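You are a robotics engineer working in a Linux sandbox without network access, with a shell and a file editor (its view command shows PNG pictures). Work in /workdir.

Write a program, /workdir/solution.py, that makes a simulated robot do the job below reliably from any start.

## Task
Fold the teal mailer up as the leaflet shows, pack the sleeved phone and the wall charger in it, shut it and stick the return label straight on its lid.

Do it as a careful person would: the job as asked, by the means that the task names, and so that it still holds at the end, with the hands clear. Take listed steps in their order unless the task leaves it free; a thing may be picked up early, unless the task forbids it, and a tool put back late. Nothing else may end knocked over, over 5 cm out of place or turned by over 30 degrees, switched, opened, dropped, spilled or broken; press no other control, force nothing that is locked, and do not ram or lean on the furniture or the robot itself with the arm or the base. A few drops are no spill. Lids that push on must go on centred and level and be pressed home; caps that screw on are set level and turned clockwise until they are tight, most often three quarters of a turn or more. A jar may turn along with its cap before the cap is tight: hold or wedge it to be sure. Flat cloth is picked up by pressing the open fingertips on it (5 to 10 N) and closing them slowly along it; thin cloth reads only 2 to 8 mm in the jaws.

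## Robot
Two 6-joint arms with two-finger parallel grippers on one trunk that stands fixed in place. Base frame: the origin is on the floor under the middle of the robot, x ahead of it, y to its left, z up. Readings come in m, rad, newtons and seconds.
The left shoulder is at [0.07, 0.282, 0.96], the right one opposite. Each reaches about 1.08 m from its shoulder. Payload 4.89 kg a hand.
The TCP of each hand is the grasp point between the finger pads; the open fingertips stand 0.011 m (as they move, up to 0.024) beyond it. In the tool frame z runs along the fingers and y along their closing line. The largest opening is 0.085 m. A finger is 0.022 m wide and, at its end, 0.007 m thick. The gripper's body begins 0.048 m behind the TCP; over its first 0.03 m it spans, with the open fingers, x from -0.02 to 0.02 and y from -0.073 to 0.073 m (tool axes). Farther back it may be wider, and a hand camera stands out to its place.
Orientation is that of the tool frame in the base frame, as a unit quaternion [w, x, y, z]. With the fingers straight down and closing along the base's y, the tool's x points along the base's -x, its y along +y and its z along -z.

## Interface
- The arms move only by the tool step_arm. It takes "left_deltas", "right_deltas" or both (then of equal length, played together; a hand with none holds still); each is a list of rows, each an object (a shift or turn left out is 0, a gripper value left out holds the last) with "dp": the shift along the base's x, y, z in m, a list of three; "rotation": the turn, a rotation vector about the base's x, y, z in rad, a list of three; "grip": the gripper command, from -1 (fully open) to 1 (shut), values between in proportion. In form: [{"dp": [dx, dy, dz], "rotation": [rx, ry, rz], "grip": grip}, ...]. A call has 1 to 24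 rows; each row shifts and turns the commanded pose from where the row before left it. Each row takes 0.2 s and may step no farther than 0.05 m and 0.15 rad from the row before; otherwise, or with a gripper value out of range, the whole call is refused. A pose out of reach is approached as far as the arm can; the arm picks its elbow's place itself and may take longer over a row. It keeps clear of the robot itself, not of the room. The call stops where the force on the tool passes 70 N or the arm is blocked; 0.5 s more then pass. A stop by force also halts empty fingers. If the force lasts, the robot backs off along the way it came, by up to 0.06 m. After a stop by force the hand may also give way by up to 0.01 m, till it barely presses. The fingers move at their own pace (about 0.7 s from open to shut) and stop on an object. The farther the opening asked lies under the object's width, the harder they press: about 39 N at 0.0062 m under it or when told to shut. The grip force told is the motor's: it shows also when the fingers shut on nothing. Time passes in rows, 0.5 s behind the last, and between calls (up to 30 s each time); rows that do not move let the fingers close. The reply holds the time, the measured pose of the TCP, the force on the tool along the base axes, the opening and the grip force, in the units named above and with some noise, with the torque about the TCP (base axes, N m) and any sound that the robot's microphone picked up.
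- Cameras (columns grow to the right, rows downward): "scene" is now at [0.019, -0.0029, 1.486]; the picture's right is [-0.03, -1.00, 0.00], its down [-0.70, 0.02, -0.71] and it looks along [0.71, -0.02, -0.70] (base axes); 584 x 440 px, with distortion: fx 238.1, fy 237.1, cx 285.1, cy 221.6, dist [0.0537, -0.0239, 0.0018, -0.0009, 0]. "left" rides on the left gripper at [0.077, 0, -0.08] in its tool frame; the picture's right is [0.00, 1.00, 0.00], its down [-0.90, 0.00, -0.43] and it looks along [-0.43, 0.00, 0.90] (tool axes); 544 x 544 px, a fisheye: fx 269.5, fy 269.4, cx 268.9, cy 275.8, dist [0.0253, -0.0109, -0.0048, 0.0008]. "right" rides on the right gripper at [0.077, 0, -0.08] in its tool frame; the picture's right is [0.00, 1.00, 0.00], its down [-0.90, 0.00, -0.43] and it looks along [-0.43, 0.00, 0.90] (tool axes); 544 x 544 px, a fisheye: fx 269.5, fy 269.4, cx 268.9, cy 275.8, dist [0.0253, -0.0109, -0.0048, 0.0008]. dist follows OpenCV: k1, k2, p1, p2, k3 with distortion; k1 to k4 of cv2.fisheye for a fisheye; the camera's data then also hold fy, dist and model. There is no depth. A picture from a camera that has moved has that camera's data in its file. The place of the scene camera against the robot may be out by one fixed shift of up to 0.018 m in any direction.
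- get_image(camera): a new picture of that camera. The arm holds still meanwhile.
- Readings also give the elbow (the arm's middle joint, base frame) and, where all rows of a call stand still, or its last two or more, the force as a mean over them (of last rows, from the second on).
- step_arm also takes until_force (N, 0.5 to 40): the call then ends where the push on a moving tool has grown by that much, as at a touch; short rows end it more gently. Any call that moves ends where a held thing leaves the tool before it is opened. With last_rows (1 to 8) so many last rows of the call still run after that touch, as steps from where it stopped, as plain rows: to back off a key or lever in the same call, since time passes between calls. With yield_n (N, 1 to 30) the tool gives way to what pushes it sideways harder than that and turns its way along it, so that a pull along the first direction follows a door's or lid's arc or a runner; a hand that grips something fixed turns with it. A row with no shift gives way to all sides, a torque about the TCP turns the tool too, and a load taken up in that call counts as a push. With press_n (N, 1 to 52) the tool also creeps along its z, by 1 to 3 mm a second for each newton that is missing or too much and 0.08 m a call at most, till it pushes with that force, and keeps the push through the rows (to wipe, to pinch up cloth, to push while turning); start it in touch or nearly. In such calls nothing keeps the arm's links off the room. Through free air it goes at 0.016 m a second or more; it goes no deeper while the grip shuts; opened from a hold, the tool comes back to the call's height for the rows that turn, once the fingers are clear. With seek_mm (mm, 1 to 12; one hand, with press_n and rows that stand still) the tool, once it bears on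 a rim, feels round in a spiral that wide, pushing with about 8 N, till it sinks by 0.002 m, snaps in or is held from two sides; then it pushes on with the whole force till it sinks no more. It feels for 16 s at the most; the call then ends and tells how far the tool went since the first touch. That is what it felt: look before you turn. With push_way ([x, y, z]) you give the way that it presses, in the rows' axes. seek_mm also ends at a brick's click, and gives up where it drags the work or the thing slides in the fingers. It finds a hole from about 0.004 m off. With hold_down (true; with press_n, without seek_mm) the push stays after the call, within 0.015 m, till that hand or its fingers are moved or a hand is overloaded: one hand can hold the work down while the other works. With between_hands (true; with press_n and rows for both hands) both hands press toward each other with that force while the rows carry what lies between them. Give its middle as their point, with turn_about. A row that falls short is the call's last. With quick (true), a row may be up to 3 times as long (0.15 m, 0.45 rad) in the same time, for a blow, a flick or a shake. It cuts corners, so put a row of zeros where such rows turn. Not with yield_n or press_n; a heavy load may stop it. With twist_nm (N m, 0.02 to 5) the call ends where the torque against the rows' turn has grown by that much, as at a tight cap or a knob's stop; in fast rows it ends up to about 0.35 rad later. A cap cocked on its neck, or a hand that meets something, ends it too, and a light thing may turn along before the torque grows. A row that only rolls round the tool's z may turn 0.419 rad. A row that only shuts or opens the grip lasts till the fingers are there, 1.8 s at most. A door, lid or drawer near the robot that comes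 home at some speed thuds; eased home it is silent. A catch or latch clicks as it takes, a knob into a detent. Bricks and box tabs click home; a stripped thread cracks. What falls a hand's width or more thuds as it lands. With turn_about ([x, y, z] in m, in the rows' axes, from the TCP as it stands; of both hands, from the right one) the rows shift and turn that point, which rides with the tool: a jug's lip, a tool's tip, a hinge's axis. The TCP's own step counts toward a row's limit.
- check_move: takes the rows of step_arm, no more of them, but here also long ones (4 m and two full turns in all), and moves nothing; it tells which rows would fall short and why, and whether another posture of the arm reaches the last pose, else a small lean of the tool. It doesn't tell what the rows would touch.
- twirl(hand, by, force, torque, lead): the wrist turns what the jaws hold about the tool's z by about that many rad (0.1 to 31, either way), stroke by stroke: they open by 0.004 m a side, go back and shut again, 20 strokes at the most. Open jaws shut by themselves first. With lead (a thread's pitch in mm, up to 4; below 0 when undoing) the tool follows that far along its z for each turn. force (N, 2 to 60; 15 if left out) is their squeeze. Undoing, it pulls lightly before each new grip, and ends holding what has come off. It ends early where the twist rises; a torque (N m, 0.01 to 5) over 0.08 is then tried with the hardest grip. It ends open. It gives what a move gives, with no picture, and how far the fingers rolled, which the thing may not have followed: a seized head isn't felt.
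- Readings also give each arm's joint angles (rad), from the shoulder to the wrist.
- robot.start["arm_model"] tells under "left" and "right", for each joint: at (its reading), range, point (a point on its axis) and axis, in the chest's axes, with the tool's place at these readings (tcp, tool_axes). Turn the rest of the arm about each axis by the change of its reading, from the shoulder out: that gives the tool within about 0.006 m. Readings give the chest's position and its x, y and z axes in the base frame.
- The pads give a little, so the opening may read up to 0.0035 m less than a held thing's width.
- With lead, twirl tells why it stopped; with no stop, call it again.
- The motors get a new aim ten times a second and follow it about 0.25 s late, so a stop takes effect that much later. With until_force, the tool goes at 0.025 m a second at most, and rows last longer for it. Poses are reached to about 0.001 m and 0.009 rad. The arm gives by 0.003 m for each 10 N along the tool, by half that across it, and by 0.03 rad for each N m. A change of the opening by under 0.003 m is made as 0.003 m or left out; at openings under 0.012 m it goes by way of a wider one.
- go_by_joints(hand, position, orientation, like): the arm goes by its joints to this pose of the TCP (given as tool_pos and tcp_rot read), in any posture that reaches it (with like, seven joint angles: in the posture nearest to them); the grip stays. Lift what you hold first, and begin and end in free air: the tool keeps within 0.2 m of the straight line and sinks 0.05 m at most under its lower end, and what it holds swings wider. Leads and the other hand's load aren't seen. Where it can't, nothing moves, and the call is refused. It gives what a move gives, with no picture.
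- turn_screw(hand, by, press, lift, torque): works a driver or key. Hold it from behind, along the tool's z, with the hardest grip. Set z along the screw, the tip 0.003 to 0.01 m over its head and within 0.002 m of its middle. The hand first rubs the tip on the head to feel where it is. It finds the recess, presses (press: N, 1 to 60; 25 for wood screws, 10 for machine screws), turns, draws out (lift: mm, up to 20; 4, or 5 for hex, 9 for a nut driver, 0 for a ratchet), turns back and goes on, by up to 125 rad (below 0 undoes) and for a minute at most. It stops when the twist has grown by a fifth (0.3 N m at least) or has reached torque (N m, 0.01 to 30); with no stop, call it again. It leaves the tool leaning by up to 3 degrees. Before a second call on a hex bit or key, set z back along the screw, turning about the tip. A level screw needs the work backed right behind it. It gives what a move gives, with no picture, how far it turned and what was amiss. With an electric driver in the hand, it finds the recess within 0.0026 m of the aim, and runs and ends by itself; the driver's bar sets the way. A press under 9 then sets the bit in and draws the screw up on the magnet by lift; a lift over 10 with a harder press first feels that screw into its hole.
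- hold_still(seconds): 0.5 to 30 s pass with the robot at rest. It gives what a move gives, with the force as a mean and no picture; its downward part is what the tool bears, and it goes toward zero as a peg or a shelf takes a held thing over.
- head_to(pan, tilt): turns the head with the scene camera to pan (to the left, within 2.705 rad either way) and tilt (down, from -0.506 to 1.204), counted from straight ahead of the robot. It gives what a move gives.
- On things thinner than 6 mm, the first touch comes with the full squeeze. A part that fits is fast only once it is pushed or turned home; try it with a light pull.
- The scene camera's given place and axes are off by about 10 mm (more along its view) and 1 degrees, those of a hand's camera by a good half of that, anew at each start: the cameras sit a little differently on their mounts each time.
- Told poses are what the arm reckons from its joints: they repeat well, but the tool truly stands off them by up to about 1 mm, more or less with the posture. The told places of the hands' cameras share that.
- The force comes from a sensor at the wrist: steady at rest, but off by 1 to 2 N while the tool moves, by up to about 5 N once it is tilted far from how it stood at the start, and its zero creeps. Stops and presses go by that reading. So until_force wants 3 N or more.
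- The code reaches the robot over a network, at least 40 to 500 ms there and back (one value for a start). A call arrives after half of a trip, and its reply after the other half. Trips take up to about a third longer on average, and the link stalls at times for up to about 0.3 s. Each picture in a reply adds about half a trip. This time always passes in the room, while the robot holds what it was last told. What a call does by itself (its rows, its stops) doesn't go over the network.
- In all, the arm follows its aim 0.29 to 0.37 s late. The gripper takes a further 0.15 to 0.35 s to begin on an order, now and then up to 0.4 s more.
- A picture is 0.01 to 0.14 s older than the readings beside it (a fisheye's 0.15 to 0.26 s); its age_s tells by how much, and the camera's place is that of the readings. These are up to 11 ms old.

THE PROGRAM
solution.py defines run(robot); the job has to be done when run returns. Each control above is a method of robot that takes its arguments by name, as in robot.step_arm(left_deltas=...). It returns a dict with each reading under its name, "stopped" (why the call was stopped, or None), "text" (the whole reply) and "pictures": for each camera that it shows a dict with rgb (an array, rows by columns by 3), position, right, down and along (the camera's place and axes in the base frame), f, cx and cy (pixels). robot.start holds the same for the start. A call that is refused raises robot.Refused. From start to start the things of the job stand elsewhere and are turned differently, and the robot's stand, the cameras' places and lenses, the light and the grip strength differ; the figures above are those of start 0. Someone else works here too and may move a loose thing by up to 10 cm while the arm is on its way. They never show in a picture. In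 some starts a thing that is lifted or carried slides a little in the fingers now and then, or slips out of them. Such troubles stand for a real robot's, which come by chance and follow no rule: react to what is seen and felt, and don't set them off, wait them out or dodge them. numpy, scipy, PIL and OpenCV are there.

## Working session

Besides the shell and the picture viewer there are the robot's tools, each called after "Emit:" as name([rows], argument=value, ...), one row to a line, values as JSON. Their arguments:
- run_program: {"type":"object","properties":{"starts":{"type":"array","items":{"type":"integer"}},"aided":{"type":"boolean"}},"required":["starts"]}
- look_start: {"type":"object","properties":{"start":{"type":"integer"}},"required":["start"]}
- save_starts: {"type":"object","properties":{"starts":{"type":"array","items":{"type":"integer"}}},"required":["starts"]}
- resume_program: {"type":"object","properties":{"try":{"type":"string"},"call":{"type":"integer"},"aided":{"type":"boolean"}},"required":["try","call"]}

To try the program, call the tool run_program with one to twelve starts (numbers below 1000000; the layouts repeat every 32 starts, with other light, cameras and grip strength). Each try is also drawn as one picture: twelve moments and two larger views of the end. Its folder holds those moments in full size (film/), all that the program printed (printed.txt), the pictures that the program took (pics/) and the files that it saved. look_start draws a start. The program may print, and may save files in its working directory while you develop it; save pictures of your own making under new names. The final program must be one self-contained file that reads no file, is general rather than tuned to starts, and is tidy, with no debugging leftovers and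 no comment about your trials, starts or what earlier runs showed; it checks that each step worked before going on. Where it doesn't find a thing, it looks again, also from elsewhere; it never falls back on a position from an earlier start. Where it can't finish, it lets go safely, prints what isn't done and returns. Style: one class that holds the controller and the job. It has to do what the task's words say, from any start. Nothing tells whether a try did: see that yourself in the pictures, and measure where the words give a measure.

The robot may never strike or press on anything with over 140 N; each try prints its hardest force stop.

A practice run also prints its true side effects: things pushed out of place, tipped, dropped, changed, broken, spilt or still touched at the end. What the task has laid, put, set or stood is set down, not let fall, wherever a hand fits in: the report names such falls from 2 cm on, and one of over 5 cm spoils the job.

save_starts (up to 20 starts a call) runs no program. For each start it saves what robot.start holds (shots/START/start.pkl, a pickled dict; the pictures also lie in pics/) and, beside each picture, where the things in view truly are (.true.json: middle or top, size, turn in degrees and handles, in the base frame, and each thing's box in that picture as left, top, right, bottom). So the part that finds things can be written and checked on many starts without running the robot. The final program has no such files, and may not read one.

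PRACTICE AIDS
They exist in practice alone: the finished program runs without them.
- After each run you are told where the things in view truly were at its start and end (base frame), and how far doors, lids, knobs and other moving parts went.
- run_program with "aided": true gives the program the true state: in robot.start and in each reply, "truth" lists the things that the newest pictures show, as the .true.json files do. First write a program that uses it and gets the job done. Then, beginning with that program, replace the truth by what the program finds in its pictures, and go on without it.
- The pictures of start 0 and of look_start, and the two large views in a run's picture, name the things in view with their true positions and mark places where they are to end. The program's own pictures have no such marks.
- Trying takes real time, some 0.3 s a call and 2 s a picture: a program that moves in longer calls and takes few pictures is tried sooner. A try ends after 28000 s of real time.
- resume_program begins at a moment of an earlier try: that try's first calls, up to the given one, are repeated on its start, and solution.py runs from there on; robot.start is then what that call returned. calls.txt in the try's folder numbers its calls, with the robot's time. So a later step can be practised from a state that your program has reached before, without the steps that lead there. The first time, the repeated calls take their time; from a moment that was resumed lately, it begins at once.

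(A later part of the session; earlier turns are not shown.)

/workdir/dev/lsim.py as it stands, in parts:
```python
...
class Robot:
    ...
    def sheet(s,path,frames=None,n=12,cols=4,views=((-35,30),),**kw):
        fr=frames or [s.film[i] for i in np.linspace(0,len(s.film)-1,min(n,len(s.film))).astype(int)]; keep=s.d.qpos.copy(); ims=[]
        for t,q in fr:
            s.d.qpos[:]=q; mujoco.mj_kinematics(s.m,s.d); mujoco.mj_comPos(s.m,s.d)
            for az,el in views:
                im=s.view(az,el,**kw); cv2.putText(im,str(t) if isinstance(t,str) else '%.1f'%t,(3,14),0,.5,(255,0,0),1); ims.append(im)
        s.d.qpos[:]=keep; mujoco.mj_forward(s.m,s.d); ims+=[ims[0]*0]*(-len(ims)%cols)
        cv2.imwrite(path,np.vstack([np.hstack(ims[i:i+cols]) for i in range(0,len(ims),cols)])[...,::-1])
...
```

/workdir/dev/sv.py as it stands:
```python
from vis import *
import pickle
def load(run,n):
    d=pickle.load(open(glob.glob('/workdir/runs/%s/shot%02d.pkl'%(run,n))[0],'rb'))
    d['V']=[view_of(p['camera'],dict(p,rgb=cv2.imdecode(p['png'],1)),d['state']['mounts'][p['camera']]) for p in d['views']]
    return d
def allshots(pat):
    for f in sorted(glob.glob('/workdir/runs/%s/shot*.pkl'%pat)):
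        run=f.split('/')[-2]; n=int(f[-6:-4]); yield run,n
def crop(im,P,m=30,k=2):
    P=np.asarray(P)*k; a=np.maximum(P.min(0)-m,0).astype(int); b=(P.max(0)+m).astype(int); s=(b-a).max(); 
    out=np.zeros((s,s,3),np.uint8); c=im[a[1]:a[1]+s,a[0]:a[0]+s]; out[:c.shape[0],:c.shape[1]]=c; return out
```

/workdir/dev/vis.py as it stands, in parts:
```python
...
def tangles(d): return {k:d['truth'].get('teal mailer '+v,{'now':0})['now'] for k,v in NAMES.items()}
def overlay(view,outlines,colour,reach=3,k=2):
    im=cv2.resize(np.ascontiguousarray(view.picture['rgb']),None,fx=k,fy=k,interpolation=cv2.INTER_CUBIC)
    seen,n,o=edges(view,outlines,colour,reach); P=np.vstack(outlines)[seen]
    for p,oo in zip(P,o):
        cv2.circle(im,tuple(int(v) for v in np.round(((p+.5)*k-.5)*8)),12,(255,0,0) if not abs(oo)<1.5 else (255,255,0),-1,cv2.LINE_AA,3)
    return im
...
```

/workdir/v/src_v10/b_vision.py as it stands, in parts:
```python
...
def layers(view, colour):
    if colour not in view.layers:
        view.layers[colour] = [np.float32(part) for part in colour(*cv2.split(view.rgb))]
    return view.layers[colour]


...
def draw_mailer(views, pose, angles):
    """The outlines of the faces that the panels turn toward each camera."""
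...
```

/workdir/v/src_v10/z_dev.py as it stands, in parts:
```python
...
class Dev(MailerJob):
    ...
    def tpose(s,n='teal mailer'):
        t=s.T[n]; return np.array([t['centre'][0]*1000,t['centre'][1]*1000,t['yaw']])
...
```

View /workdir/v/a.png

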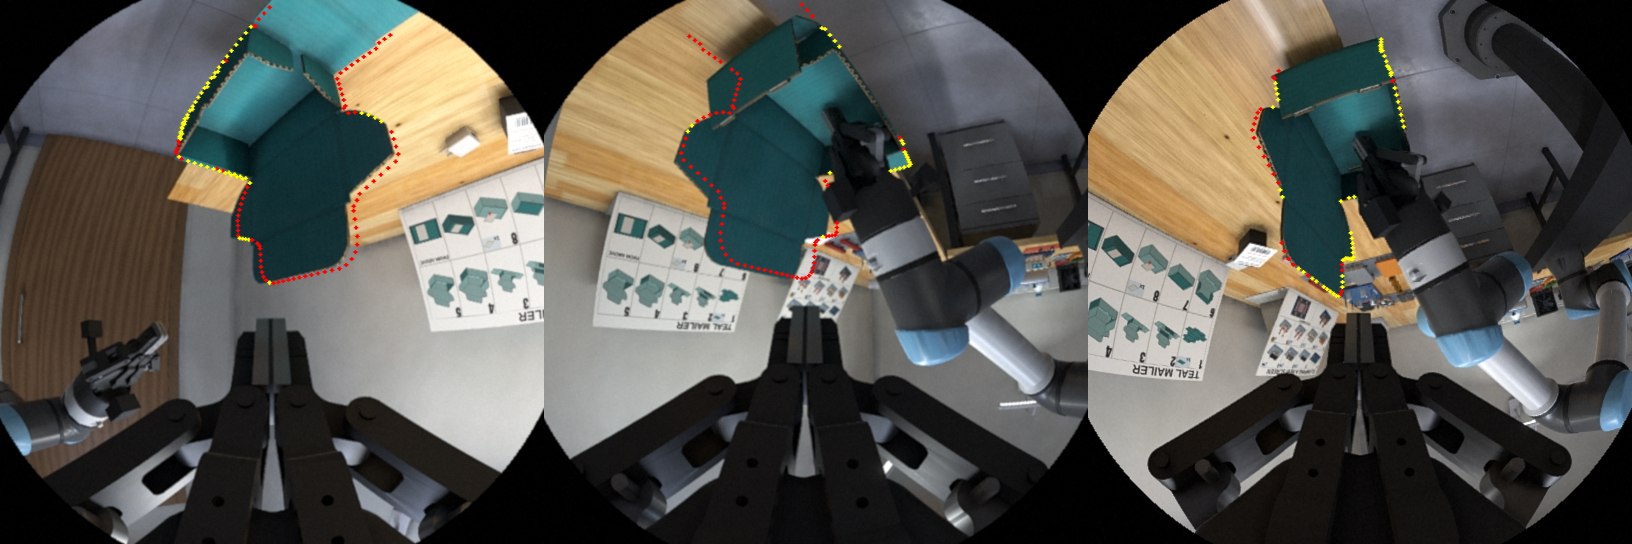

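```bash
cd /workdir; python3 - <<'E'
import glob,re
for f in sorted(glob.glob('runs/0[45][4579]_*/log.txt')):
    if '044' in f: continue
    step=None; o=[]; cl=False
    for l in open(f):
        m=re.search(r'--- ([^:]*):',l)
        if m:
            step=m[1]
            if 'lock' in step: o.append('| '+step.split()[2][0])
        if step and 'lock' in step:
            if 'click' in l and 'heard' in l: cl=l.count('click')
            m=re.search(r'#\d+ (half|shut|clicked|pressed):(.*)box\((\S+) (\S+)',l)
            if m:
                h=step.split()[2][0]
                if m[1]=='shut':
                    t=re.search(h+r'T=(\d+)',l); w=re.search(h+r'\((\S+) (\S+) (\S+)\)F\((\S+) (\S+) (\S+)\)w(\d+)',l[l.index('box'):])
                    o.append('bx%2s T%s x%s w%s'%(m[3],t and t[1],w[1],w[7]))
                if cl: o.append('%s*%d'%(m[1],cl)); cl=False
    print(f[5:17],' '.join(o))
E
cd dev; cat > p2.py <<'E'
from sv import *
ims=[];m=[]
for run,n in (('054_start66',13),('054_start66',7),('054_start66',8)):
    d=load(run,n); v=d['V'][0]; ta=tangles(d)
    ims.append(overlay(v,draw_mailer([v],tpose(d),ta)[0][1],teal,k=1)); m.append(np.uint8(np.dstack([layers(v,teal)[1]*255]*3)))
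sheet(ims+m)
E
python3 p2.py
```

```text
045_start35/ | r bx 1 T71 x85 w10 clicked*2 | l bx-2 T72 x-87 w9 clicked*2
045_start37/ | r bx-0 T70 x85 w9 clicked*2 | l bx-1 T71 x-86 w9 pressed*2
045_start40/ | r bx 1 T71 x86 w10 pressed*2 | l bx-1 T71 x-86 w9 clicked*2
045_start41/ | r bx 1 T69 x87 w9 pressed*2 | l bx 1 T71 x-84 w10 clicked*2
045_start44/ | r bx 1 T71 x87 w9 clicked*2 | l bx 1 T72 x-85 w9 clicked*2
045_start48/ | r bx 1 T70 x86 w9 pressed*2 | l bx 0 T70 x-84 w9 clicked*2
045_start51/ | r bx-0 T70 x85 w9 pressed*2 | l bx 0 T71 x-85 w10 clicked*2
045_start79/ | r bx 1 T70 x86 w9 pressed*2 | l bx-0 T71 x-85 w9 pressed*2
047_start32/ | r bx 1 T70 x86 w9 pressed*2 | l bx 0 T71 x-85 w9 pressed*2
047_start33/ | r bx 2 T69 x86 w10 pressed*2 | l bx 1 T70 x-84 w9 clicked*2
047_start36/ | r bx 2 T71 x87 w10 clicked*2 | l bx 1 T71 x-85 w9 clicked*2
047_start38/ | r bx 1 T71 x86 w9 pressed*2 | l bx 1 T70 x-84 w9 pressed*2
047_start39/ | r bx 1 T71 x86 w10 clicked*2 | l bx-1 T69 x-86 w10 | l bx-1 TNone x-86 w9 clicked*2
047_start42/ | r bx 2 T71 x87 w9 pressed*2 | l bx 1 T71 x-85 w9 clicked*2
047_start45/ | r bx 2 T70 x87 w9 pressed*2 | l bx 2 T71 x-84 w9 clicked*2
047_start46/ | r bx 1 T71 x86 w10 clicked*2 | l bx 1 T71 x-85 w9 clicked*2
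047_start49/ | r bx 2 T70 x86 w9 clicked*2 | l bx 1 T70 x-84 w9 clicked*2
047_start50/ | r bx 1 T70 x86 w9 pressed*2 | l bx-0 T71 x-86 w9 pressed*2
047_start53/ | r bx 3 T69 x87 w11 pressed*2 | l bx 1 T71 x-84 w9 clicked*2
047_start54/ | r bx 2 T71 x87 w9 pressed*2 | l bx 1 T70 x-85 w9 pressed*2
049_start56/ | r bx 2 T70 x87 w10 clicked*2 | l bx 0 T70 x-85 w9 pressed*2
049_start81/ | r bx 1 T71 x86 w9 clicked*2 | l bx-1 T70 x-85 w10 clicked*2
054_start113 | r bx 1 T70 x87 w9 pressed*2 | l bx 1 T71 x-84 w9 pressed*2
054_start66/ | r bx 1 T70 x86 w9 clicked*2 | l bx-0 T71 x-85 w9 pressed*2
054_start67/ | r bx 2 T71 x87 w9 clicked*2 | l bx-0 T71 x-86 w9 pressed*2
054_start69/ | r bx 2 T70 x87 w9 clicked*2 | l bx 1 T71 x-84 w9 clicked*2
054_start72/ | r bx 2 T69 x87 w10 | r bx 2 T70 x87 w10 clicked*2 | l bx 2 T71 x-84 w9 clicked*2
054_start73/ | r bx 0 T70 x86 w9 clicked*2 | l bx 1 T70 x-84 w10 clicked*2
054_start75/ | r bx 1 T70 x85 w10 clicked*2 | l bx-0 T71 x-85 w9 clicked*2
054_start84/ | r bx 1 T71 x86 w9 pressed*2 | l bx 1 T72 x-85 w9 clicked*2
054_start88/ | r bx 1 T71 x86 w9 clicked*2 | l bx 0 T75 x-85 w9 clicked*2
054_start91/ | r bx-0 T70 x86 w9 pressed*2 | l bx-1 T71 x-85 w9 clicked*2
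```

View /workdir/v/a.png

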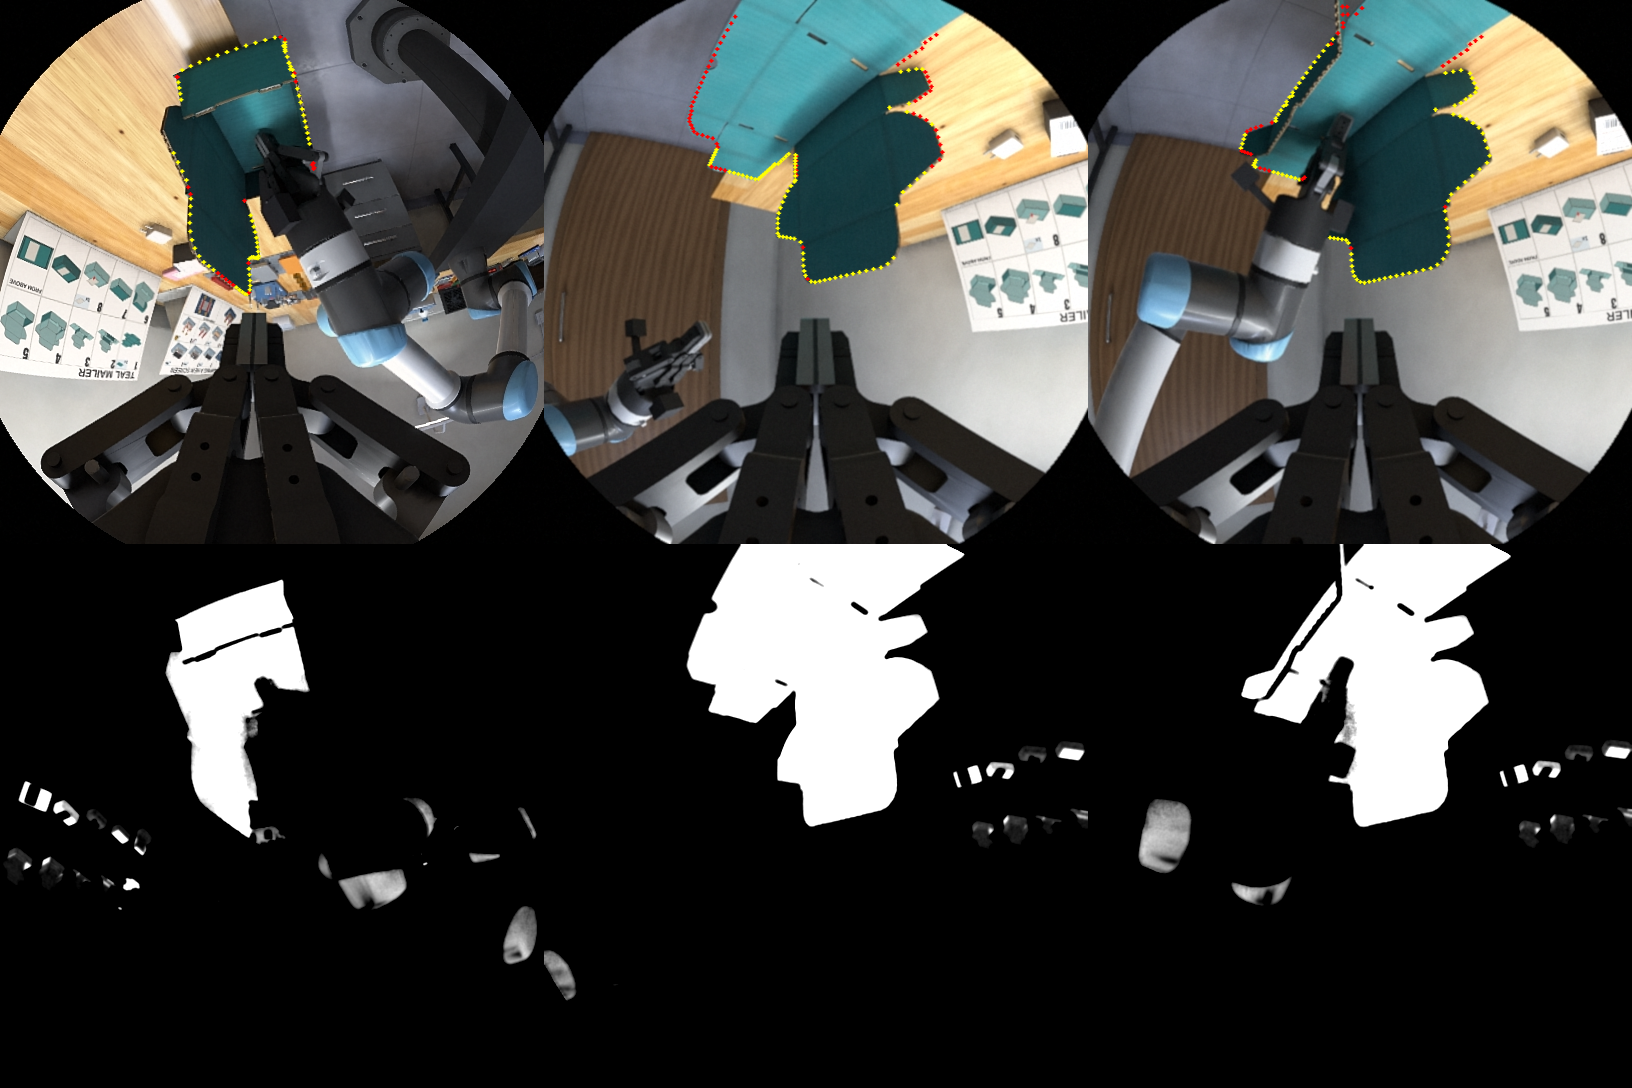

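```bash
cd /workdir; cmp solution.py v/final_v10.py && diff v/final_v9.py solution.py
```

```text
925,926c925,926
<     def step_back(self, expected):
<         """The hand that has folded something goes aside and looks at what has become of it."""
---
>     def step_back(self, expected, spot=None):
>         """The hand that has folded something goes aside, or to the spot given, and looks at what has become of it."""
928c928
<         self.go(hand, [self.aside(hand)])
---
>         self.go(hand, [spot or self.aside(hand)])
1072c1072,1074
<         self.step_back({'front': 89.0, 'back': 84.0})
---
>         # Only from behind the front wall does its upper edge stand out, and show how it leans.
>         self.step_back({'front': 89.0, 'back': 84.0},
>                        self.at(*viewing([0, 10, 70], [-0.68, 0.1, -0.72], [1, -0.3, 0], 320)[:3]))
1159,1160c1161,1163
<         self.go('right', [fork(158 - t * 32, 118 - t * 58) for t in span(0, 1, 0.25)]
<                 + [fork(126, 60, gap=24)._replace(wait=0.4), fork(126, 60, 80, 24)], 120)
---
>         self.grip('right', 24)      # fingers that pinch the flap would pull the tray up on their way back
>         self.go('right', [fork(158 - t * 32, 118 - t * 58, gap=24) for t in span(0, 1, 0.25)]
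>                 + [fork(126, 60, 80, 24)], 120)
```

Emit:
run_program(starts=[96,97,98,99,100,101,102,103,104,105,106,107])

```text
start 96: the program ran to its end; ended at 650 s after 300 calls; force stops 0; side effects: none; picture: runs/055_start96/film.png
truly, at the start (base frame, m): teal mailer middle [0.759, -0.109, 0.741], turned -109.0 degrees; sleeved phone middle [0.713, 0.157, 0.748], turned 75.0 degrees; teal mailer inside top [0.763, -0.111, 0.743], turned -109.0 degrees; wall charger middle [0.907, 0.265, 0.751], turned -97.0 degrees; return label middle [0.878, 0.15, 0.793], turned -120.0 degrees; teal mailer right outer wall middle [0.721, -0.221, 0.741], turned to -0.0 degrees (shut 90.0, open 0.0); teal mailer right front ear middle [0.648, -0.186, 0.741], turned to -0.0 degrees (shut 90.0, open 0.0); teal mailer right wall top middle [0.711, -0.251, 0.741], turned to 0.0 degrees (shut 90.0, open 0.0); teal mailer right inner wall middle [0.701, -0.281, 0.741], turned to 0.0 degrees (shut 90.0, open 0.0); teal mailer right back ear middle [0.8, -0.237, 0.741], turned to 0.0 degrees (shut 90.0, open 0.0); teal mailer front wall middle [0.682, -0.083, 0.741], turned to 0.0 degrees (shut 90.0, open 0.0); teal mailer back wall middle [0.836, -0.135, 0.741], turned to -0.0 degrees (shut 90.0, open 0.0); teal mailer right lid wing middle [0.881, -0.254, 0.741], turned to 0.0 degrees (shut 90.0, open 0.0); teal mailer left front ear middle [0.717, 0.019, 0.741], turned to -0.0 degrees (shut 90.0, open 0.0); teal mailer lid middle [0.912, -0.161, 0.741], turned to -0.0 degrees (shut 90.0, open 0.0); teal mailer left outer wall middle [0.796, 0.002, 0.741], turned to -0.0 degrees (shut 90.0, open 0.0)
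truly, at the end (base frame, m): return label middle [0.699, -0.173, 0.799], turned -94.0 degrees; teal mailer right wall top middle [0.696, -0.24, 0.799], turned to 94.3 degrees (shut 90.0, open 0.0); teal mailer left wall top middle [0.706, -0.07, 0.799], turned to 93.3 degrees (shut 90.0, open 0.0); teal mailer right lid wing middle [0.697, -0.23, 0.776], turned to 95.4 degrees (shut 90.0, open 0.0); teal mailer left lid wing middle [0.707, -0.082, 0.776], turned to 98.8 degrees (shut 90.0, open 0.0); teal mailer right outer wall middle [0.695, -0.244, 0.771], turned to 89.5 degrees (shut 90.0, open 0.0); teal mailer left outer wall middle [0.707, -0.067, 0.771], turned to 89.5 degrees (shut 90.0, open 0.0); teal mailer right inner wall middle [0.696, -0.237, 0.771], turned to 85.0 degrees (shut 90.0, open 0.0); teal mailer left inner wall middle [0.706, -0.074, 0.771], turned to 85.9 degrees (shut 90.0, open 0.0); teal mailer lid middle [0.702, -0.155, 0.797], turned to 91.5 degrees (shut 90.0, open 0.0); teal mailer front wall middle [0.648, -0.152, 0.77], turned to 89.3 degrees (shut 90.0, open 0.0); teal mailer tuck flap middle [0.651, -0.152, 0.769], turned to 88.1 degrees (shut 90.0, open 0.0); teal mailer back wall middle [0.753, -0.159, 0.771], turned to 91.1 degrees (shut 90.0, open 0.0); steel label block middle [0.893, 0.141, 0.766], turned -120.0 degrees
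truly, parts that move: teal mailer right outer wall turns from 90 (shut) to 0 (open) degrees: -0 at the start, -0 to 92.8 on the way, 89.5 at the end; teal mailer right front ear turns from 90 (shut) to 0 (open) degrees: -0 at the start, -74.9 to 161 on the way, 89.5 at the end; teal mailer right wall top turns from 90 (shut) to 0 (open) degrees: 0 at the start, 0 to 94.9 on the way, 94.3 at the end; teal mailer right inner wall turns from 90 (shut) to 0 (open) degrees: 0 at the start, 0 to 108.8 on the way, 85 at the end; teal mailer right back ear turns from 90 (shut) to 0 (open) degrees: 0 at the start, -39 to 157.2 on the way, 89.5 at the end; teal mailer front wall turns from 90 (shut) to 0 (open) degrees: 0 at the start, -0.7 to 160.1 on the way, 89.3 at the end; teal mailer back wall turns from 90 (shut) to 0 (open) degrees: -0 at the start, -0.4 to 153 on the way, 91.1 at the end; teal mailer right lid wing turns from 90 (shut) to 0 (open) degrees: 0 at the start, 0 to 172 on the way, 95.4 at the end
The mailer is folded, packed, shut and labelled.

start 97: the program ran to its end; ended at 584 s after 296 calls; force stops 0; side effects: none; picture: runs/055_start97/film.png
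truly, at the start (base frame, m): teal mailer middle [0.751, -0.172, 0.741], turned -53.0 degrees; sleeved phone middle [0.76, 0.109, 0.748], turned 169.0 degrees; teal mailer inside top [0.755, -0.17, 0.743], turned -53.0 degrees; wall charger middle [0.877, 0.192, 0.751], turned -4.0 degrees; return label middle [0.887, 0.109, 0.793], turned -124.0 degrees; teal mailer front wall middle [0.686, -0.22, 0.741], turned to 0.0 degrees (shut 90.0, open 0.0); teal mailer right front ear middle [0.751, -0.306, 0.741], turned to -0.0 degrees (shut 90.0, open 0.0); teal mailer right outer wall middle [0.821, -0.266, 0.741], turned to -0.0 degrees (shut 90.0, open 0.0); teal mailer left front ear middle [0.623, -0.133, 0.741], turned to -0.0 degrees (shut 90.0, open 0.0); teal mailer right wall top middle [0.841, -0.292, 0.741], turned to 0.0 degrees (shut 90.0, open 0.0); teal mailer left outer wall middle [0.681, -0.078, 0.741], turned to -0.0 degrees (shut 90.0, open 0.0); teal mailer right inner wall middle [0.859, -0.318, 0.741], turned to 0.0 degrees (shut 90.0, open 0.0); teal mailer back wall middle [0.817, -0.123, 0.741], turned to -0.0 degrees (shut 90.0, open 0.0); teal mailer right back ear middle [0.88, -0.211, 0.741], turned to 0.0 degrees (shut 90.0, open 0.0); teal mailer left wall top middle [0.662, -0.052, 0.741], turned to 0.0 degrees (shut 90.0, open 0.0); teal mailer left back ear middle [0.752, -0.038, 0.741], turned to 0.0 degrees (shut 90.0, open 0.0)
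truly, at the end (base frame, m): return label middle [0.699, -0.191, 0.799], turned -93.0 degrees; teal mailer right wall top middle [0.696, -0.257, 0.799], turned to 92.9 degrees (shut 90.0, open 0.0); teal mailer left wall top middle [0.705, -0.087, 0.799], turned to 92.4 degrees (shut 90.0, open 0.0); teal mailer right lid wing middle [0.698, -0.247, 0.776], turned to 95.4 degrees (shut 90.0, open 0.0); teal mailer left lid wing middle [0.706, -0.098, 0.776], turned to 98.1 degrees (shut 90.0, open 0.0); teal mailer right outer wall middle [0.696, -0.26, 0.771], turned to 89.5 degrees (shut 90.0, open 0.0); teal mailer left outer wall middle [0.705, -0.084, 0.771], turned to 89.5 degrees (shut 90.0, open 0.0); teal mailer right inner wall middle [0.696, -0.253, 0.771], turned to 86.4 degrees (shut 90.0, open 0.0); teal mailer left inner wall middle [0.705, -0.091, 0.771], turned to 86.9 degrees (shut 90.0, open 0.0); teal mailer lid middle [0.701, -0.172, 0.797], turned to 91.5 degrees (shut 90.0, open 0.0); teal mailer front wall middle [0.648, -0.169, 0.77], turned to 89.3 degrees (shut 90.0, open 0.0); teal mailer tuck flap middle [0.651, -0.169, 0.769], turned to 88.0 degrees (shut 90.0, open 0.0); teal mailer back wall middle [0.753, -0.175, 0.771], turned to 91.1 degrees (shut 90.0, open 0.0); steel label block middle [0.901, 0.1, 0.766], turned -124.0 degrees
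truly, parts that move: teal mailer front wall turns from 90 (shut) to 0 (open) degrees: 0 at the start, -0.5 to 159.9 on the way, 89.3 at the end; teal mailer right front ear turns from 90 (shut) to 0 (open) degrees: -0 at the start, -74.4 to 162.2 on the way, 89.5 at the end; teal mailer right outer wall turns from 90 (shut) to 0 (open) degrees: -0 at the start, -0 to 93 on the way, 89.5 at the end; teal mailer left front ear turns from 90 (shut) to 0 (open) degrees: -0 at the start, -74.4 to 159 on the way, 89.4 at the end; teal mailer right wall top turns from 90 (shut) to 0 (open) degrees: 0 at the start, 0 to 94.4 on the way, 92.9 at the end; teal mailer left outer wall turns from 90 (shut) to 0 (open) degrees: -0 at the start, -0 to 90.4 on the way, 89.5 at the end; teal mailer right inner wall turns from 90 (shut) to 0 (open) degrees: 0 at the start, 0 to 109.5 on the way, 86.4 at the end; teal mailer back wall turns from 90 (shut) to 0 (open) degrees: -0 at the start, -0.4 to 154.4 on the way, 91.1 at the end
The mailer is folded, packed, shut and labelled.

start 98: the program ran to its end; ended at 614 s after 308 calls; force stops 0; side effects: none; picture: runs/055_start98/film.png
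truly, at the start (base frame, m): teal mailer middle [0.666, -0.273, 0.741], turned -97.0 degrees; sleeved phone middle [0.918, 0.081, 0.748], turned -174.0 degrees; teal mailer inside top [0.67, -0.274, 0.743], turned -97.0 degrees; wall charger middle [0.864, -0.115, 0.751], turned -73.0 degrees; return label middle [0.833, -0.007, 0.793], turned -101.0 degrees; teal mailer right front ear middle [0.574, -0.371, 0.741], turned to -0.0 degrees (shut 90.0, open 0.0); orange silicone pad middle [0.657, 0.223, 0.753], turned -90.0 degrees; teal mailer front wall middle [0.585, -0.264, 0.741], turned to -0.0 degrees (shut 90.0, open 0.0); teal mailer right outer wall middle [0.652, -0.39, 0.741], turned to -0.0 degrees (shut 90.0, open 0.0); teal mailer right wall top middle [0.649, -0.422, 0.741], turned to 0.0 degrees (shut 90.0, open 0.0); teal mailer right inner wall middle [0.645, -0.454, 0.741], turned to 0.0 degrees (shut 90.0, open 0.0); pressure plate middle [0.745, 0.223, 0.755], turned -90.0 degrees; brass thumb nut middle [0.667, 0.324, 0.748], turned -90.0 degrees; grey press parts mat middle [0.761, 0.223, 0.745], turned -90.0 degrees; teal mailer left front ear middle [0.599, -0.157, 0.741], turned to -0.0 degrees (shut 90.0, open 0.0); brass thumb nut middle [0.667, 0.378, 0.748], turned -90.0 degrees
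truly, at the end (base frame, m): return label middle [0.646, -0.256, 0.799], turned -94.0 degrees; teal mailer left wall top middle [0.655, -0.154, 0.799], turned to 92.5 degrees (shut 90.0, open 0.0); teal mailer right wall top middle [0.643, -0.324, 0.799], turned to 93.4 degrees (shut 90.0, open 0.0); teal mailer left lid wing middle [0.655, -0.165, 0.776], turned to 98.4 degrees (shut 90.0, open 0.0); teal mailer right lid wing middle [0.645, -0.314, 0.776], turned to 95.0 degrees (shut 90.0, open 0.0); teal mailer left outer wall middle [0.655, -0.15, 0.771], turned to 89.5 degrees (shut 90.0, open 0.0); teal mailer right outer wall middle [0.643, -0.327, 0.771], turned to 89.5 degrees (shut 90.0, open 0.0); teal mailer left inner wall middle [0.654, -0.157, 0.771], turned to 86.8 degrees (shut 90.0, open 0.0); teal mailer right inner wall middle [0.643, -0.32, 0.771], turned to 85.9 degrees (shut 90.0, open 0.0); teal mailer lid middle [0.649, -0.239, 0.797], turned to 91.5 degrees (shut 90.0, open 0.0); teal mailer front wall middle [0.596, -0.235, 0.77], turned to 89.3 degrees (shut 90.0, open 0.0); teal mailer tuck flap middle [0.599, -0.235, 0.769], turned to 88.1 degrees (shut 90.0, open 0.0); teal mailer back wall middle [0.701, -0.242, 0.771], turned to 91.1 degrees (shut 90.0, open 0.0); steel label block middle [0.85, -0.01, 0.766], turned -101.0 degrees; orange silicone pad middle [0.657, 0.223, 0.753], turned -90.0 degrees
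truly, parts that move: teal mailer right front ear turns from 90 (shut) to 0 (open) degrees: -0 at the start, -74.8 to 162.2 on the way, 89.5 at the end; teal mailer front wall turns from 90 (shut) to 0 (open) degrees: -0 at the start, -0.4 to 160 on the way, 89.3 at the end; teal mailer right outer wall turns from 90 (shut) to 0 (open) degrees: -0 at the start, -0 to 92.8 on the way, 89.5 at the end; teal mailer right wall top turns from 90 (shut) to 0 (open) degrees: 0 at the start, 0 to 95 on the way, 93.4 at the end; teal mailer right inner wall turns from 90 (shut) to 0 (open) degrees: 0 at the start, 0 to 109.4 on the way, 85.9 at the end; teal mailer left front ear turns from 90 (shut) to 0 (open) degrees: -0 at the start, -74.8 to 158 on the way, 89.4 at the end; teal mailer right back ear turns from 90 (shut) to 0 (open) degrees: 0 at the start, -45.4 to 155.5 on the way, 89.5 at the end; teal mailer left inner wall turns from 90 (shut) to 0 (open) degrees: 0 at the start, 0 to 109.4 on the way, 86.8 at the end
The mailer is folded, packed, shut and labelled.

start 99: the program ran to its end; ended at 603 s after 311 calls; force stops 0; side effects: none; picture: runs/055_start99/film.png
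truly, at the start (base frame, m): teal mailer middle [0.745, 0.011, 0.741], turned -126.0 degrees; sleeved phone middle [0.686, 0.223, 0.748], turned -85.0 degrees; teal mailer inside top [0.749, 0.009, 0.743], turned -126.0 degrees; wall charger middle [0.978, 0.27, 0.751], turned -154.0 degrees; return label middle [0.968, 0.191, 0.793], turned -110.0 degrees; teal mailer right inner wall middle [0.64, -0.137, 0.741], turned to 0.0 degrees (shut 90.0, open 0.0); teal mailer right wall top middle [0.658, -0.111, 0.741], turned to 0.0 degrees (shut 90.0, open 0.0); teal mailer right front ear middle [0.617, -0.03, 0.741], turned to -0.0 degrees (shut 90.0, open 0.0); teal mailer right outer wall middle [0.677, -0.084, 0.741], turned to -0.0 degrees (shut 90.0, open 0.0); teal mailer right back ear middle [0.748, -0.123, 0.741], turned to 0.0 degrees (shut 90.0, open 0.0); teal mailer front wall middle [0.679, 0.058, 0.741], turned to 0.0 degrees (shut 90.0, open 0.0); teal mailer left front ear middle [0.743, 0.145, 0.741], turned to -0.0 degrees (shut 90.0, open 0.0); orange silicone pad middle [0.707, 0.473, 0.753], turned -90.0 degrees; teal mailer right lid wing middle [0.82, -0.163, 0.741], turned to 0.0 degrees (shut 90.0, open 0.0); teal mailer back wall middle [0.812, -0.036, 0.741], turned to -0.0 degrees (shut 90.0, open 0.0); pressure plate middle [0.795, 0.473, 0.755], turned -90.0 degrees
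truly, at the end (base frame, m): return label middle [0.698, -0.132, 0.799], turned -94.0 degrees; teal mailer left wall top middle [0.704, -0.026, 0.799], turned to 92.7 degrees (shut 90.0, open 0.0); teal mailer right wall top middle [0.695, -0.197, 0.799], turned to 93.9 degrees (shut 90.0, open 0.0); teal mailer left lid wing middle [0.705, -0.038, 0.776], turned to 98.2 degrees (shut 90.0, open 0.0); teal mailer right lid wing middle [0.696, -0.187, 0.776], turned to 95.1 degrees (shut 90.0, open 0.0); teal mailer left outer wall middle [0.705, -0.023, 0.771], turned to 89.5 degrees (shut 90.0, open 0.0); teal mailer right outer wall middle [0.694, -0.2, 0.771], turned to 89.5 degrees (shut 90.0, open 0.0); teal mailer left inner wall middle [0.704, -0.03, 0.771], turned to 86.6 degrees (shut 90.0, open 0.0); teal mailer right inner wall middle [0.695, -0.193, 0.771], turned to 85.4 degrees (shut 90.0, open 0.0); teal mailer lid middle [0.7, -0.112, 0.797], turned to 91.5 degrees (shut 90.0, open 0.0); teal mailer front wall middle [0.647, -0.108, 0.77], turned to 89.3 degrees (shut 90.0, open 0.0); teal mailer tuck flap middle [0.65, -0.109, 0.769], turned to 88.0 degrees (shut 90.0, open 0.0); teal mailer back wall middle [0.751, -0.114, 0.771], turned to 91.1 degrees (shut 90.0, open 0.0)
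truly, parts that move: teal mailer right inner wall turns from 90 (shut) to 0 (open) degrees: 0 at the start, 0 to 109.4 on the way, 85.4 at the end; teal mailer right wall top turns from 90 (shut) to 0 (open) degrees: 0 at the start, 0 to 94.9 on the way, 93.9 at the end; teal mailer right front ear turns from 90 (shut) to 0 (open) degrees: -0 at the start, -74.7 to 161.9 on the way, 89.5 at the end; teal mailer right outer wall turns from 90 (shut) to 0 (open) degrees: -0 at the start, -0 to 93.1 on the way, 89.5 at the end; teal mailer right back ear turns from 90 (shut) to 0 (open) degrees: 0 at the start, -36.6 to 155.7 on the way, 89.5 at the end; teal mailer front wall turns from 90 (shut) to 0 (open) degrees: 0 at the start, -0.7 to 160 on the way, 89.3 at the end; teal mailer left front ear turns from 90 (shut) to 0 (open) degrees: -0 at the start, -74.7 to 161.5 on the way, 89.5 at the end; teal mailer right lid wing turns from 90 (shut) to 0 (open) degrees: 0 at the start, 0 to 172 on the way, 95.1 at the end
The mailer is folded, packed, shut and labelled.

start 100: the program ran to its end; ended at 680 s after 307 calls; force stops 0; side effects: none; picture: runs/055_start100/film.png
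truly, at the start (base frame, m): teal mailer middle [0.791, -0.126, 0.741], turned 36.0 degrees; sleeved phone middle [0.74, 0.23, 0.748], turned 22.0 degrees; teal mailer inside top [0.788, -0.123, 0.743], turned 36.0 degrees; wall charger middle [0.869, 0.108, 0.751], turned 152.0 degrees; return label middle [0.873, 0.246, 0.793], turned -110.0 degrees; teal mailer left inner wall middle [0.644, -0.234, 0.741], turned to 0.0 degrees (shut 90.0, open 0.0); teal mailer left wall top middle [0.67, -0.215, 0.741], turned to 0.0 degrees (shut 90.0, open 0.0); teal mailer left outer wall middle [0.696, -0.196, 0.741], turned to -0.0 degrees (shut 90.0, open 0.0); teal mailer left back ear middle [0.656, -0.126, 0.741], turned to 0.0 degrees (shut 90.0, open 0.0); teal mailer left front ear middle [0.751, -0.255, 0.741], turned to -0.0 degrees (shut 90.0, open 0.0); orange silicone pad middle [0.657, 0.423, 0.753], turned -90.0 degrees; teal mailer left lid wing middle [0.616, -0.054, 0.741], turned to 0.0 degrees (shut 90.0, open 0.0); pressure plate middle [0.745, 0.423, 0.755], turned -90.0 degrees; teal mailer tuck flap middle [0.65, 0.065, 0.741], turned to -0.0 degrees (shut 90.0, open 0.0); grey press parts mat middle [0.761, 0.423, 0.745], turned -90.0 degrees; steel label block middle [0.889, 0.24, 0.766], turned -110.0 degrees
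truly, at the end (base frame, m): return label middle [0.649, -0.14, 0.799], turned -92.0 degrees; teal mailer right wall top middle [0.648, -0.207, 0.799], turned to 93.2 degrees (shut 90.0, open 0.0); teal mailer left wall top middle [0.654, -0.036, 0.799], turned to 92.8 degrees (shut 90.0, open 0.0); teal mailer right lid wing middle [0.649, -0.196, 0.776], turned to 95.6 degrees (shut 90.0, open 0.0); teal mailer left lid wing middle [0.654, -0.048, 0.776], turned to 98.9 degrees (shut 90.0, open 0.0); teal mailer right outer wall middle [0.648, -0.21, 0.771], turned to 89.5 degrees (shut 90.0, open 0.0); teal mailer right inner wall middle [0.648, -0.203, 0.771], turned to 86.1 degrees (shut 90.0, open 0.0); teal mailer left outer wall middle [0.654, -0.033, 0.771], turned to 89.5 degrees (shut 90.0, open 0.0); teal mailer lid middle [0.651, -0.122, 0.797], turned to 91.5 degrees (shut 90.0, open 0.0); teal mailer left inner wall middle [0.654, -0.04, 0.771], turned to 86.5 degrees (shut 90.0, open 0.0); teal mailer front wall middle [0.598, -0.12, 0.77], turned to 89.3 degrees (shut 90.0, open 0.0); teal mailer tuck flap middle [0.601, -0.12, 0.769], turned to 88.0 degrees (shut 90.0, open 0.0); teal mailer back wall middle [0.703, -0.123, 0.771], turned to 91.1 degrees (shut 90.0, open 0.0)
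truly, parts that move: teal mailer left inner wall turns from 90 (shut) to 0 (open) degrees: 0 at the start, 0 to 109.6 on the way, 86.5 at the end; teal mailer left wall top turns from 90 (shut) to 0 (open) degrees: 0 at the start, -0.3 to 99.3 on the way, 92.8 at the end; teal mailer left outer wall turns from 90 (shut) to 0 (open) degrees: -0 at the start, -0.1 to 90.4 on the way, 89.5 at the end; teal mailer left back ear turns from 90 (shut) to 0 (open) degrees: 0 at the start, -43.3 to 153.9 on the way, 89.8 at the end; teal mailer left front ear turns from 90 (shut) to 0 (open) degrees: -0 at the start, -75.7 to 163.2 on the way, 89.5 at the end; teal mailer left lid wing turns from 90 (shut) to 0 (open) degrees: 0 at the start, 0 to 172 on the way, 98.9 at the end; teal mailer tuck flap turns from 90 (shut) to 0 (open) degrees: -0 at the start, -0 to 114.4 on the way, 88 at the end; teal mailer lid turns from 90 (shut) to 0 (open) degrees: -0 at the start, -51.9 to 91.5 on the way, 91.5 at the end
The mailer is folded, packed, shut and labelled.

start 101: the program ran to its end; ended at 602 s after 295 calls; force stops 0; side effects: none; picture: runs/055_start101/film.png
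truly, at the start (base frame, m): teal mailer middle [0.738, -0.127, 0.741], turned -103.0 degrees; sleeved phone middle [0.803, 0.147, 0.748], turned -35.0 degrees; teal mailer inside top [0.742, -0.128, 0.743], turned -103.0 degrees; wall charger middle [0.957, 0.114, 0.751], turned -109.0 degrees; return label middle [0.922, 0.01, 0.793], turned -88.0 degrees; orange silicone pad middle [0.707, 0.323, 0.753], turned -90.0 degrees; teal mailer right front ear middle [0.636, -0.214, 0.741], turned to -0.0 degrees (shut 90.0, open 0.0); brass thumb nut middle [0.717, 0.424, 0.748], turned -90.0 degrees; teal mailer right inner wall middle [0.697, -0.304, 0.741], turned to 0.0 degrees (shut 90.0, open 0.0); teal mailer right wall top middle [0.705, -0.273, 0.741], turned to 0.0 degrees (shut 90.0, open 0.0); teal mailer right outer wall middle [0.712, -0.241, 0.741], turned to -0.0 degrees (shut 90.0, open 0.0); pressure plate middle [0.795, 0.323, 0.755], turned -90.0 degrees; teal mailer front wall middle [0.659, -0.109, 0.741], turned to 0.0 degrees (shut 90.0, open 0.0); brass thumb nut middle [0.717, 0.478, 0.748], turned -90.0 degrees; grey press parts mat middle [0.811, 0.323, 0.745], turned -90.0 degrees; teal mailer right back ear middle [0.792, -0.25, 0.741], turned to 0.0 degrees (shut 90.0, open 0.0)
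truly, at the end (base frame, m): return label middle [0.699, -0.154, 0.799], turned -93.0 degrees; teal mailer right wall top middle [0.697, -0.222, 0.799], turned to 94.3 degrees (shut 90.0, open 0.0); teal mailer left wall top middle [0.705, -0.051, 0.799], turned to 92.8 degrees (shut 90.0, open 0.0); teal mailer right lid wing middle [0.699, -0.212, 0.776], turned to 95.0 degrees (shut 90.0, open 0.0); teal mailer left lid wing middle [0.705, -0.063, 0.776], turned to 98.7 degrees (shut 90.0, open 0.0); teal mailer right outer wall middle [0.697, -0.225, 0.771], turned to 89.5 degrees (shut 90.0, open 0.0); teal mailer left outer wall middle [0.705, -0.048, 0.771], turned to 89.5 degrees (shut 90.0, open 0.0); teal mailer right inner wall middle [0.697, -0.218, 0.771], turned to 85.0 degrees (shut 90.0, open 0.0); teal mailer left inner wall middle [0.705, -0.055, 0.771], turned to 86.5 degrees (shut 90.0, open 0.0); teal mailer lid middle [0.701, -0.137, 0.797], turned to 91.5 degrees (shut 90.0, open 0.0); teal mailer front wall middle [0.648, -0.134, 0.77], turned to 89.3 degrees (shut 90.0, open 0.0); teal mailer tuck flap middle [0.651, -0.134, 0.769], turned to 88.0 degrees (shut 90.0, open 0.0); teal mailer back wall middle [0.753, -0.139, 0.771], turned to 91.1 degrees (shut 90.0, open 0.0); steel label block middle [0.939, 0.011, 0.766], turned -88.0 degrees; orange silicone pad middle [0.707, 0.323, 0.753], turned -90.0 degrees
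truly, parts that move: teal mailer right front ear turns from 90 (shut) to 0 (open) degrees: -0 at the start, -75.9 to 159.9 on the way, 89.5 at the end; teal mailer right inner wall turns from 90 (shut) to 0 (open) degrees: 0 at the start, 0 to 109.4 on the way, 85 at the end; teal mailer right wall top turns from 90 (shut) to 0 (open) degrees: 0 at the start, 0 to 94.9 on the way, 94.3 at the end; teal mailer right outer wall turns from 90 (shut) to 0 (open) degrees: -0 at the start, -0 to 92.6 on the way, 89.5 at the end; teal mailer front wall turns from 90 (shut) to 0 (open) degrees: 0 at the start, -0.5 to 160.4 on the way, 89.3 at the end; teal mailer right back ear turns from 90 (shut) to 0 (open) degrees: 0 at the start, -37.8 to 154.8 on the way, 89.5 at the end; teal mailer left inner wall turns from 90 (shut) to 0 (open) degrees: 0 at the start, 0 to 109.3 on the way, 86.5 at the end; teal mailer left wall top turns from 90 (shut) to 0 (open) degrees: 0 at the start, -0.2 to 99.3 on the way, 92.8 at the end
The mailer is folded, packed, shut and labelled.

start 102: the program ran to its end; ended at 609 s after 313 calls; force stops 0; side effects: none; picture: runs/055_start102/film.png
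truly, at the start (base frame, m): teal mailer middle [0.709, -0.104, 0.741], turned -120.0 degrees; sleeved phone middle [0.735, 0.158, 0.748], turned 82.0 degrees; teal mailer inside top [0.712, -0.106, 0.743], turned -120.0 degrees; wall charger middle [0.824, 0.205, 0.751], turned -64.0 degrees; return label middle [0.946, 0.058, 0.793], turned -119.0 degrees; teal mailer right front ear middle [0.586, -0.158, 0.741], turned to -0.0 degrees (shut 90.0, open 0.0); teal mailer right wall top middle [0.635, -0.234, 0.741], turned to 0.0 degrees (shut 90.0, open 0.0); teal mailer right outer wall middle [0.651, -0.206, 0.741], turned to -0.0 degrees (shut 90.0, open 0.0); teal mailer right inner wall middle [0.619, -0.262, 0.741], turned to 0.0 degrees (shut 90.0, open 0.0); teal mailer front wall middle [0.638, -0.064, 0.741], turned to 0.0 degrees (shut 90.0, open 0.0); orange silicone pad middle [0.657, 0.373, 0.753], turned -90.0 degrees; teal mailer right back ear middle [0.725, -0.237, 0.741], turned to 0.0 degrees (shut 90.0, open 0.0); pressure plate middle [0.745, 0.373, 0.755], turned -90.0 degrees; grey press parts mat middle [0.761, 0.373, 0.745], turned -90.0 degrees; teal mailer back wall middle [0.78, -0.144, 0.741], turned to -0.0 degrees (shut 90.0, open 0.0); teal mailer left front ear middle [0.692, 0.03, 0.741], turned to -0.0 degrees (shut 90.0, open 0.0)
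truly, at the end (base frame, m): return label middle [0.649, -0.169, 0.799], turned -93.0 degrees; teal mailer left wall top middle [0.657, -0.065, 0.799], turned to 93.9 degrees (shut 90.0, open 0.0); teal mailer right wall top middle [0.645, -0.235, 0.799], turned to 93.3 degrees (shut 90.0, open 0.0); teal mailer left lid wing middle [0.657, -0.077, 0.776], turned to 98.1 degrees (shut 90.0, open 0.0); teal mailer right lid wing middle [0.647, -0.225, 0.776], turned to 95.9 degrees (shut 90.0, open 0.0); teal mailer left outer wall middle [0.657, -0.062, 0.771], turned to 89.5 degrees (shut 90.0, open 0.0); teal mailer right outer wall middle [0.645, -0.239, 0.771], turned to 89.5 degrees (shut 90.0, open 0.0); teal mailer left inner wall middle [0.656, -0.069, 0.771], turned to 85.4 degrees (shut 90.0, open 0.0); teal mailer right inner wall middle [0.645, -0.232, 0.771], turned to 85.9 degrees (shut 90.0, open 0.0); teal mailer lid middle [0.651, -0.15, 0.797], turned to 91.5 degrees (shut 90.0, open 0.0); teal mailer front wall middle [0.598, -0.147, 0.77], turned to 89.3 degrees (shut 90.0, open 0.0); teal mailer tuck flap middle [0.601, -0.147, 0.769], turned to 88.0 degrees (shut 90.0, open 0.0); teal mailer back wall middle [0.703, -0.154, 0.771], turned to 91.1 degrees (shut 90.0, open 0.0); steel label block middle [0.961, 0.05, 0.766], turned -119.0 degrees
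truly, parts that move: teal mailer right front ear turns from 90 (shut) to 0 (open) degrees: -0 at the start, -76.5 to 160.4 on the way, 89.5 at the end; teal mailer right wall top turns from 90 (shut) to 0 (open) degrees: 0 at the start, 0 to 95 on the way, 93.3 at the end; teal mailer right outer wall turns from 90 (shut) to 0 (open) degrees: -0 at the start, -0 to 92.6 on the way, 89.5 at the end; teal mailer right inner wall turns from 90 (shut) to 0 (open) degrees: 0 at the start, 0 to 110.1 on the way, 85.9 at the end; teal mailer front wall turns from 90 (shut) to 0 (open) degrees: 0 at the start, -0.6 to 160.6 on the way, 89.3 at the end; teal mailer right back ear turns from 90 (shut) to 0 (open) degrees: 0 at the start, -38.7 to 156.5 on the way, 89.5 at the end; teal mailer back wall turns from 90 (shut) to 0 (open) degrees: -0 at the start, -0.4 to 153 on the way, 91.1 at the end; teal mailer left front ear turns from 90 (shut) to 0 (open) degrees: -0 at the start, -76.5 to 159.8 on the way, 89.5 at the end
While trying to pack the phone: stopped in row 4 (left hand): the held thing left the tool; the commanded pose is now the measured one
The mailer is folded, packed, shut and labelled.

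start 103: the program ran to its end; ended at 609 s after 293 calls; force stops 0; side effects: none; picture: runs/055_start103/film.png
truly, at the start (base frame, m): teal mailer middle [0.72, -0.083, 0.741], turned -95.0 degrees; sleeved phone middle [0.701, 0.245, 0.748], turned 107.0 degrees; teal mailer inside top [0.724, -0.084, 0.743], turned -95.0 degrees; wall charger middle [0.94, 0.275, 0.751], turned -149.0 degrees; return label middle [0.879, 0.191, 0.793], turned -103.0 degrees; teal mailer right front ear middle [0.63, -0.184, 0.741], turned to -0.0 degrees (shut 90.0, open 0.0); teal mailer front wall middle [0.639, -0.076, 0.741], turned to 0.0 degrees (shut 90.0, open 0.0); orange silicone pad middle [0.657, 0.423, 0.753], turned -90.0 degrees; teal mailer right outer wall middle [0.709, -0.2, 0.741], turned to -0.0 degrees (shut 90.0, open 0.0); teal mailer right wall top middle [0.707, -0.233, 0.741], turned to 0.0 degrees (shut 90.0, open 0.0); teal mailer right inner wall middle [0.704, -0.264, 0.741], turned to 0.0 degrees (shut 90.0, open 0.0); teal mailer left front ear middle [0.649, 0.031, 0.741], turned to -0.0 degrees (shut 90.0, open 0.0); pressure plate middle [0.745, 0.423, 0.755], turned -90.0 degrees; teal mailer right back ear middle [0.79, -0.198, 0.741], turned to 0.0 degrees (shut 90.0, open 0.0); teal mailer back wall middle [0.801, -0.09, 0.741], turned to -0.0 degrees (shut 90.0, open 0.0); grey press parts mat middle [0.761, 0.423, 0.745], turned -90.0 degrees
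truly, at the end (base frame, m): return label middle [0.645, -0.134, 0.799], turned -94.0 degrees; teal mailer left wall top middle [0.654, -0.03, 0.799], turned to 92.8 degrees (shut 90.0, open 0.0); teal mailer right wall top middle [0.643, -0.2, 0.799], turned to 93.3 degrees (shut 90.0, open 0.0); teal mailer left lid wing middle [0.654, -0.041, 0.776], turned to 98.6 degrees (shut 90.0, open 0.0); teal mailer right lid wing middle [0.644, -0.189, 0.776], turned to 95.5 degrees (shut 90.0, open 0.0); teal mailer left outer wall middle [0.654, -0.026, 0.771], turned to 89.5 degrees (shut 90.0, open 0.0); teal mailer right outer wall middle [0.642, -0.203, 0.771], turned to 89.5 degrees (shut 90.0, open 0.0); teal mailer left inner wall middle [0.654, -0.033, 0.771], turned to 86.5 degrees (shut 90.0, open 0.0); teal mailer right inner wall middle [0.643, -0.196, 0.771], turned to 85.9 degrees (shut 90.0, open 0.0); teal mailer lid middle [0.649, -0.115, 0.797], turned to 91.5 degrees (shut 90.0, open 0.0); teal mailer front wall middle [0.596, -0.111, 0.77], turned to 89.3 degrees (shut 90.0, open 0.0); teal mailer tuck flap middle [0.599, -0.111, 0.769], turned to 88.1 degrees (shut 90.0, open 0.0); teal mailer back wall middle [0.7, -0.118, 0.771], turned to 91.1 degrees (shut 90.0, open 0.0); steel label block middle [0.895, 0.187, 0.766], turned -103.0 degrees
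truly, parts that move: teal mailer right front ear turns from 90 (shut) to 0 (open) degrees: -0 at the start, -75.9 to 161.6 on the way, 89.5 at the end; teal mailer front wall turns from 90 (shut) to 0 (open) degrees: 0 at the start, -0.6 to 160.4 on the way, 89.3 at the end; teal mailer right outer wall turns from 90 (shut) to 0 (open) degrees: -0 at the start, -0 to 92.7 on the way, 89.5 at the end; teal mailer right wall top turns from 90 (shut) to 0 (open) degrees: 0 at the start, 0 to 94.9 on the way, 93.3 at the end; teal mailer right inner wall turns from 90 (shut) to 0 (open) degrees: 0 at the start, 0 to 110.1 on the way, 85.9 at the end; teal mailer left front ear turns from 90 (shut) to 0 (open) degrees: -0 at the start, -75.9 to 162.3 on the way, 89.5 at the end; teal mailer right back ear turns from 90 (shut) to 0 (open) degrees: 0 at the start, -42.4 to 155.9 on the way, 89.5 at the end; teal mailer back wall turns from 90 (shut) to 0 (open) degrees: -0 at the start, -0.3 to 154.1 on the way, 91.1 at the end
The mailer is folded, packed, shut and labelled.

start 104: the program ran to its end; ended at 614 s after 326 calls; force stops 0; side effects: none; picture: runs/055_start104/film.png
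truly, at the start (base frame, m): teal mailer middle [0.72, -0.27, 0.741], turned -94.0 degrees; sleeved phone middle [0.81, 0.065, 0.748], turned -161.0 degrees; teal mailer inside top [0.724, -0.27, 0.743], turned -94.0 degrees; wall charger middle [0.975, 0.013, 0.751], turned 94.0 degrees; return label middle [0.871, -0.057, 0.793], turned -62.0 degrees; teal mailer right front ear middle [0.632, -0.371, 0.741], turned to -0.0 degrees (shut 90.0, open 0.0); teal mailer right outer wall middle [0.711, -0.387, 0.741], turned to -0.0 degrees (shut 90.0, open 0.0); teal mailer right wall top middle [0.708, -0.419, 0.741], turned to 0.0 degrees (shut 90.0, open 0.0); orange silicone pad middle [0.657, 0.273, 0.753], turned -90.0 degrees; teal mailer front wall middle [0.639, -0.264, 0.741], turned to 0.0 degrees (shut 90.0, open 0.0); teal mailer right inner wall middle [0.706, -0.451, 0.741], turned to 0.0 degrees (shut 90.0, open 0.0); teal mailer right back ear middle [0.791, -0.383, 0.741], turned to 0.0 degrees (shut 90.0, open 0.0); pressure plate middle [0.745, 0.273, 0.755], turned -90.0 degrees; teal mailer back wall middle [0.801, -0.276, 0.741], turned to -0.0 degrees (shut 90.0, open 0.0); teal mailer left front ear middle [0.648, -0.156, 0.741], turned to -0.0 degrees (shut 90.0, open 0.0); grey press parts mat middle [0.761, 0.273, 0.745], turned -90.0 degrees
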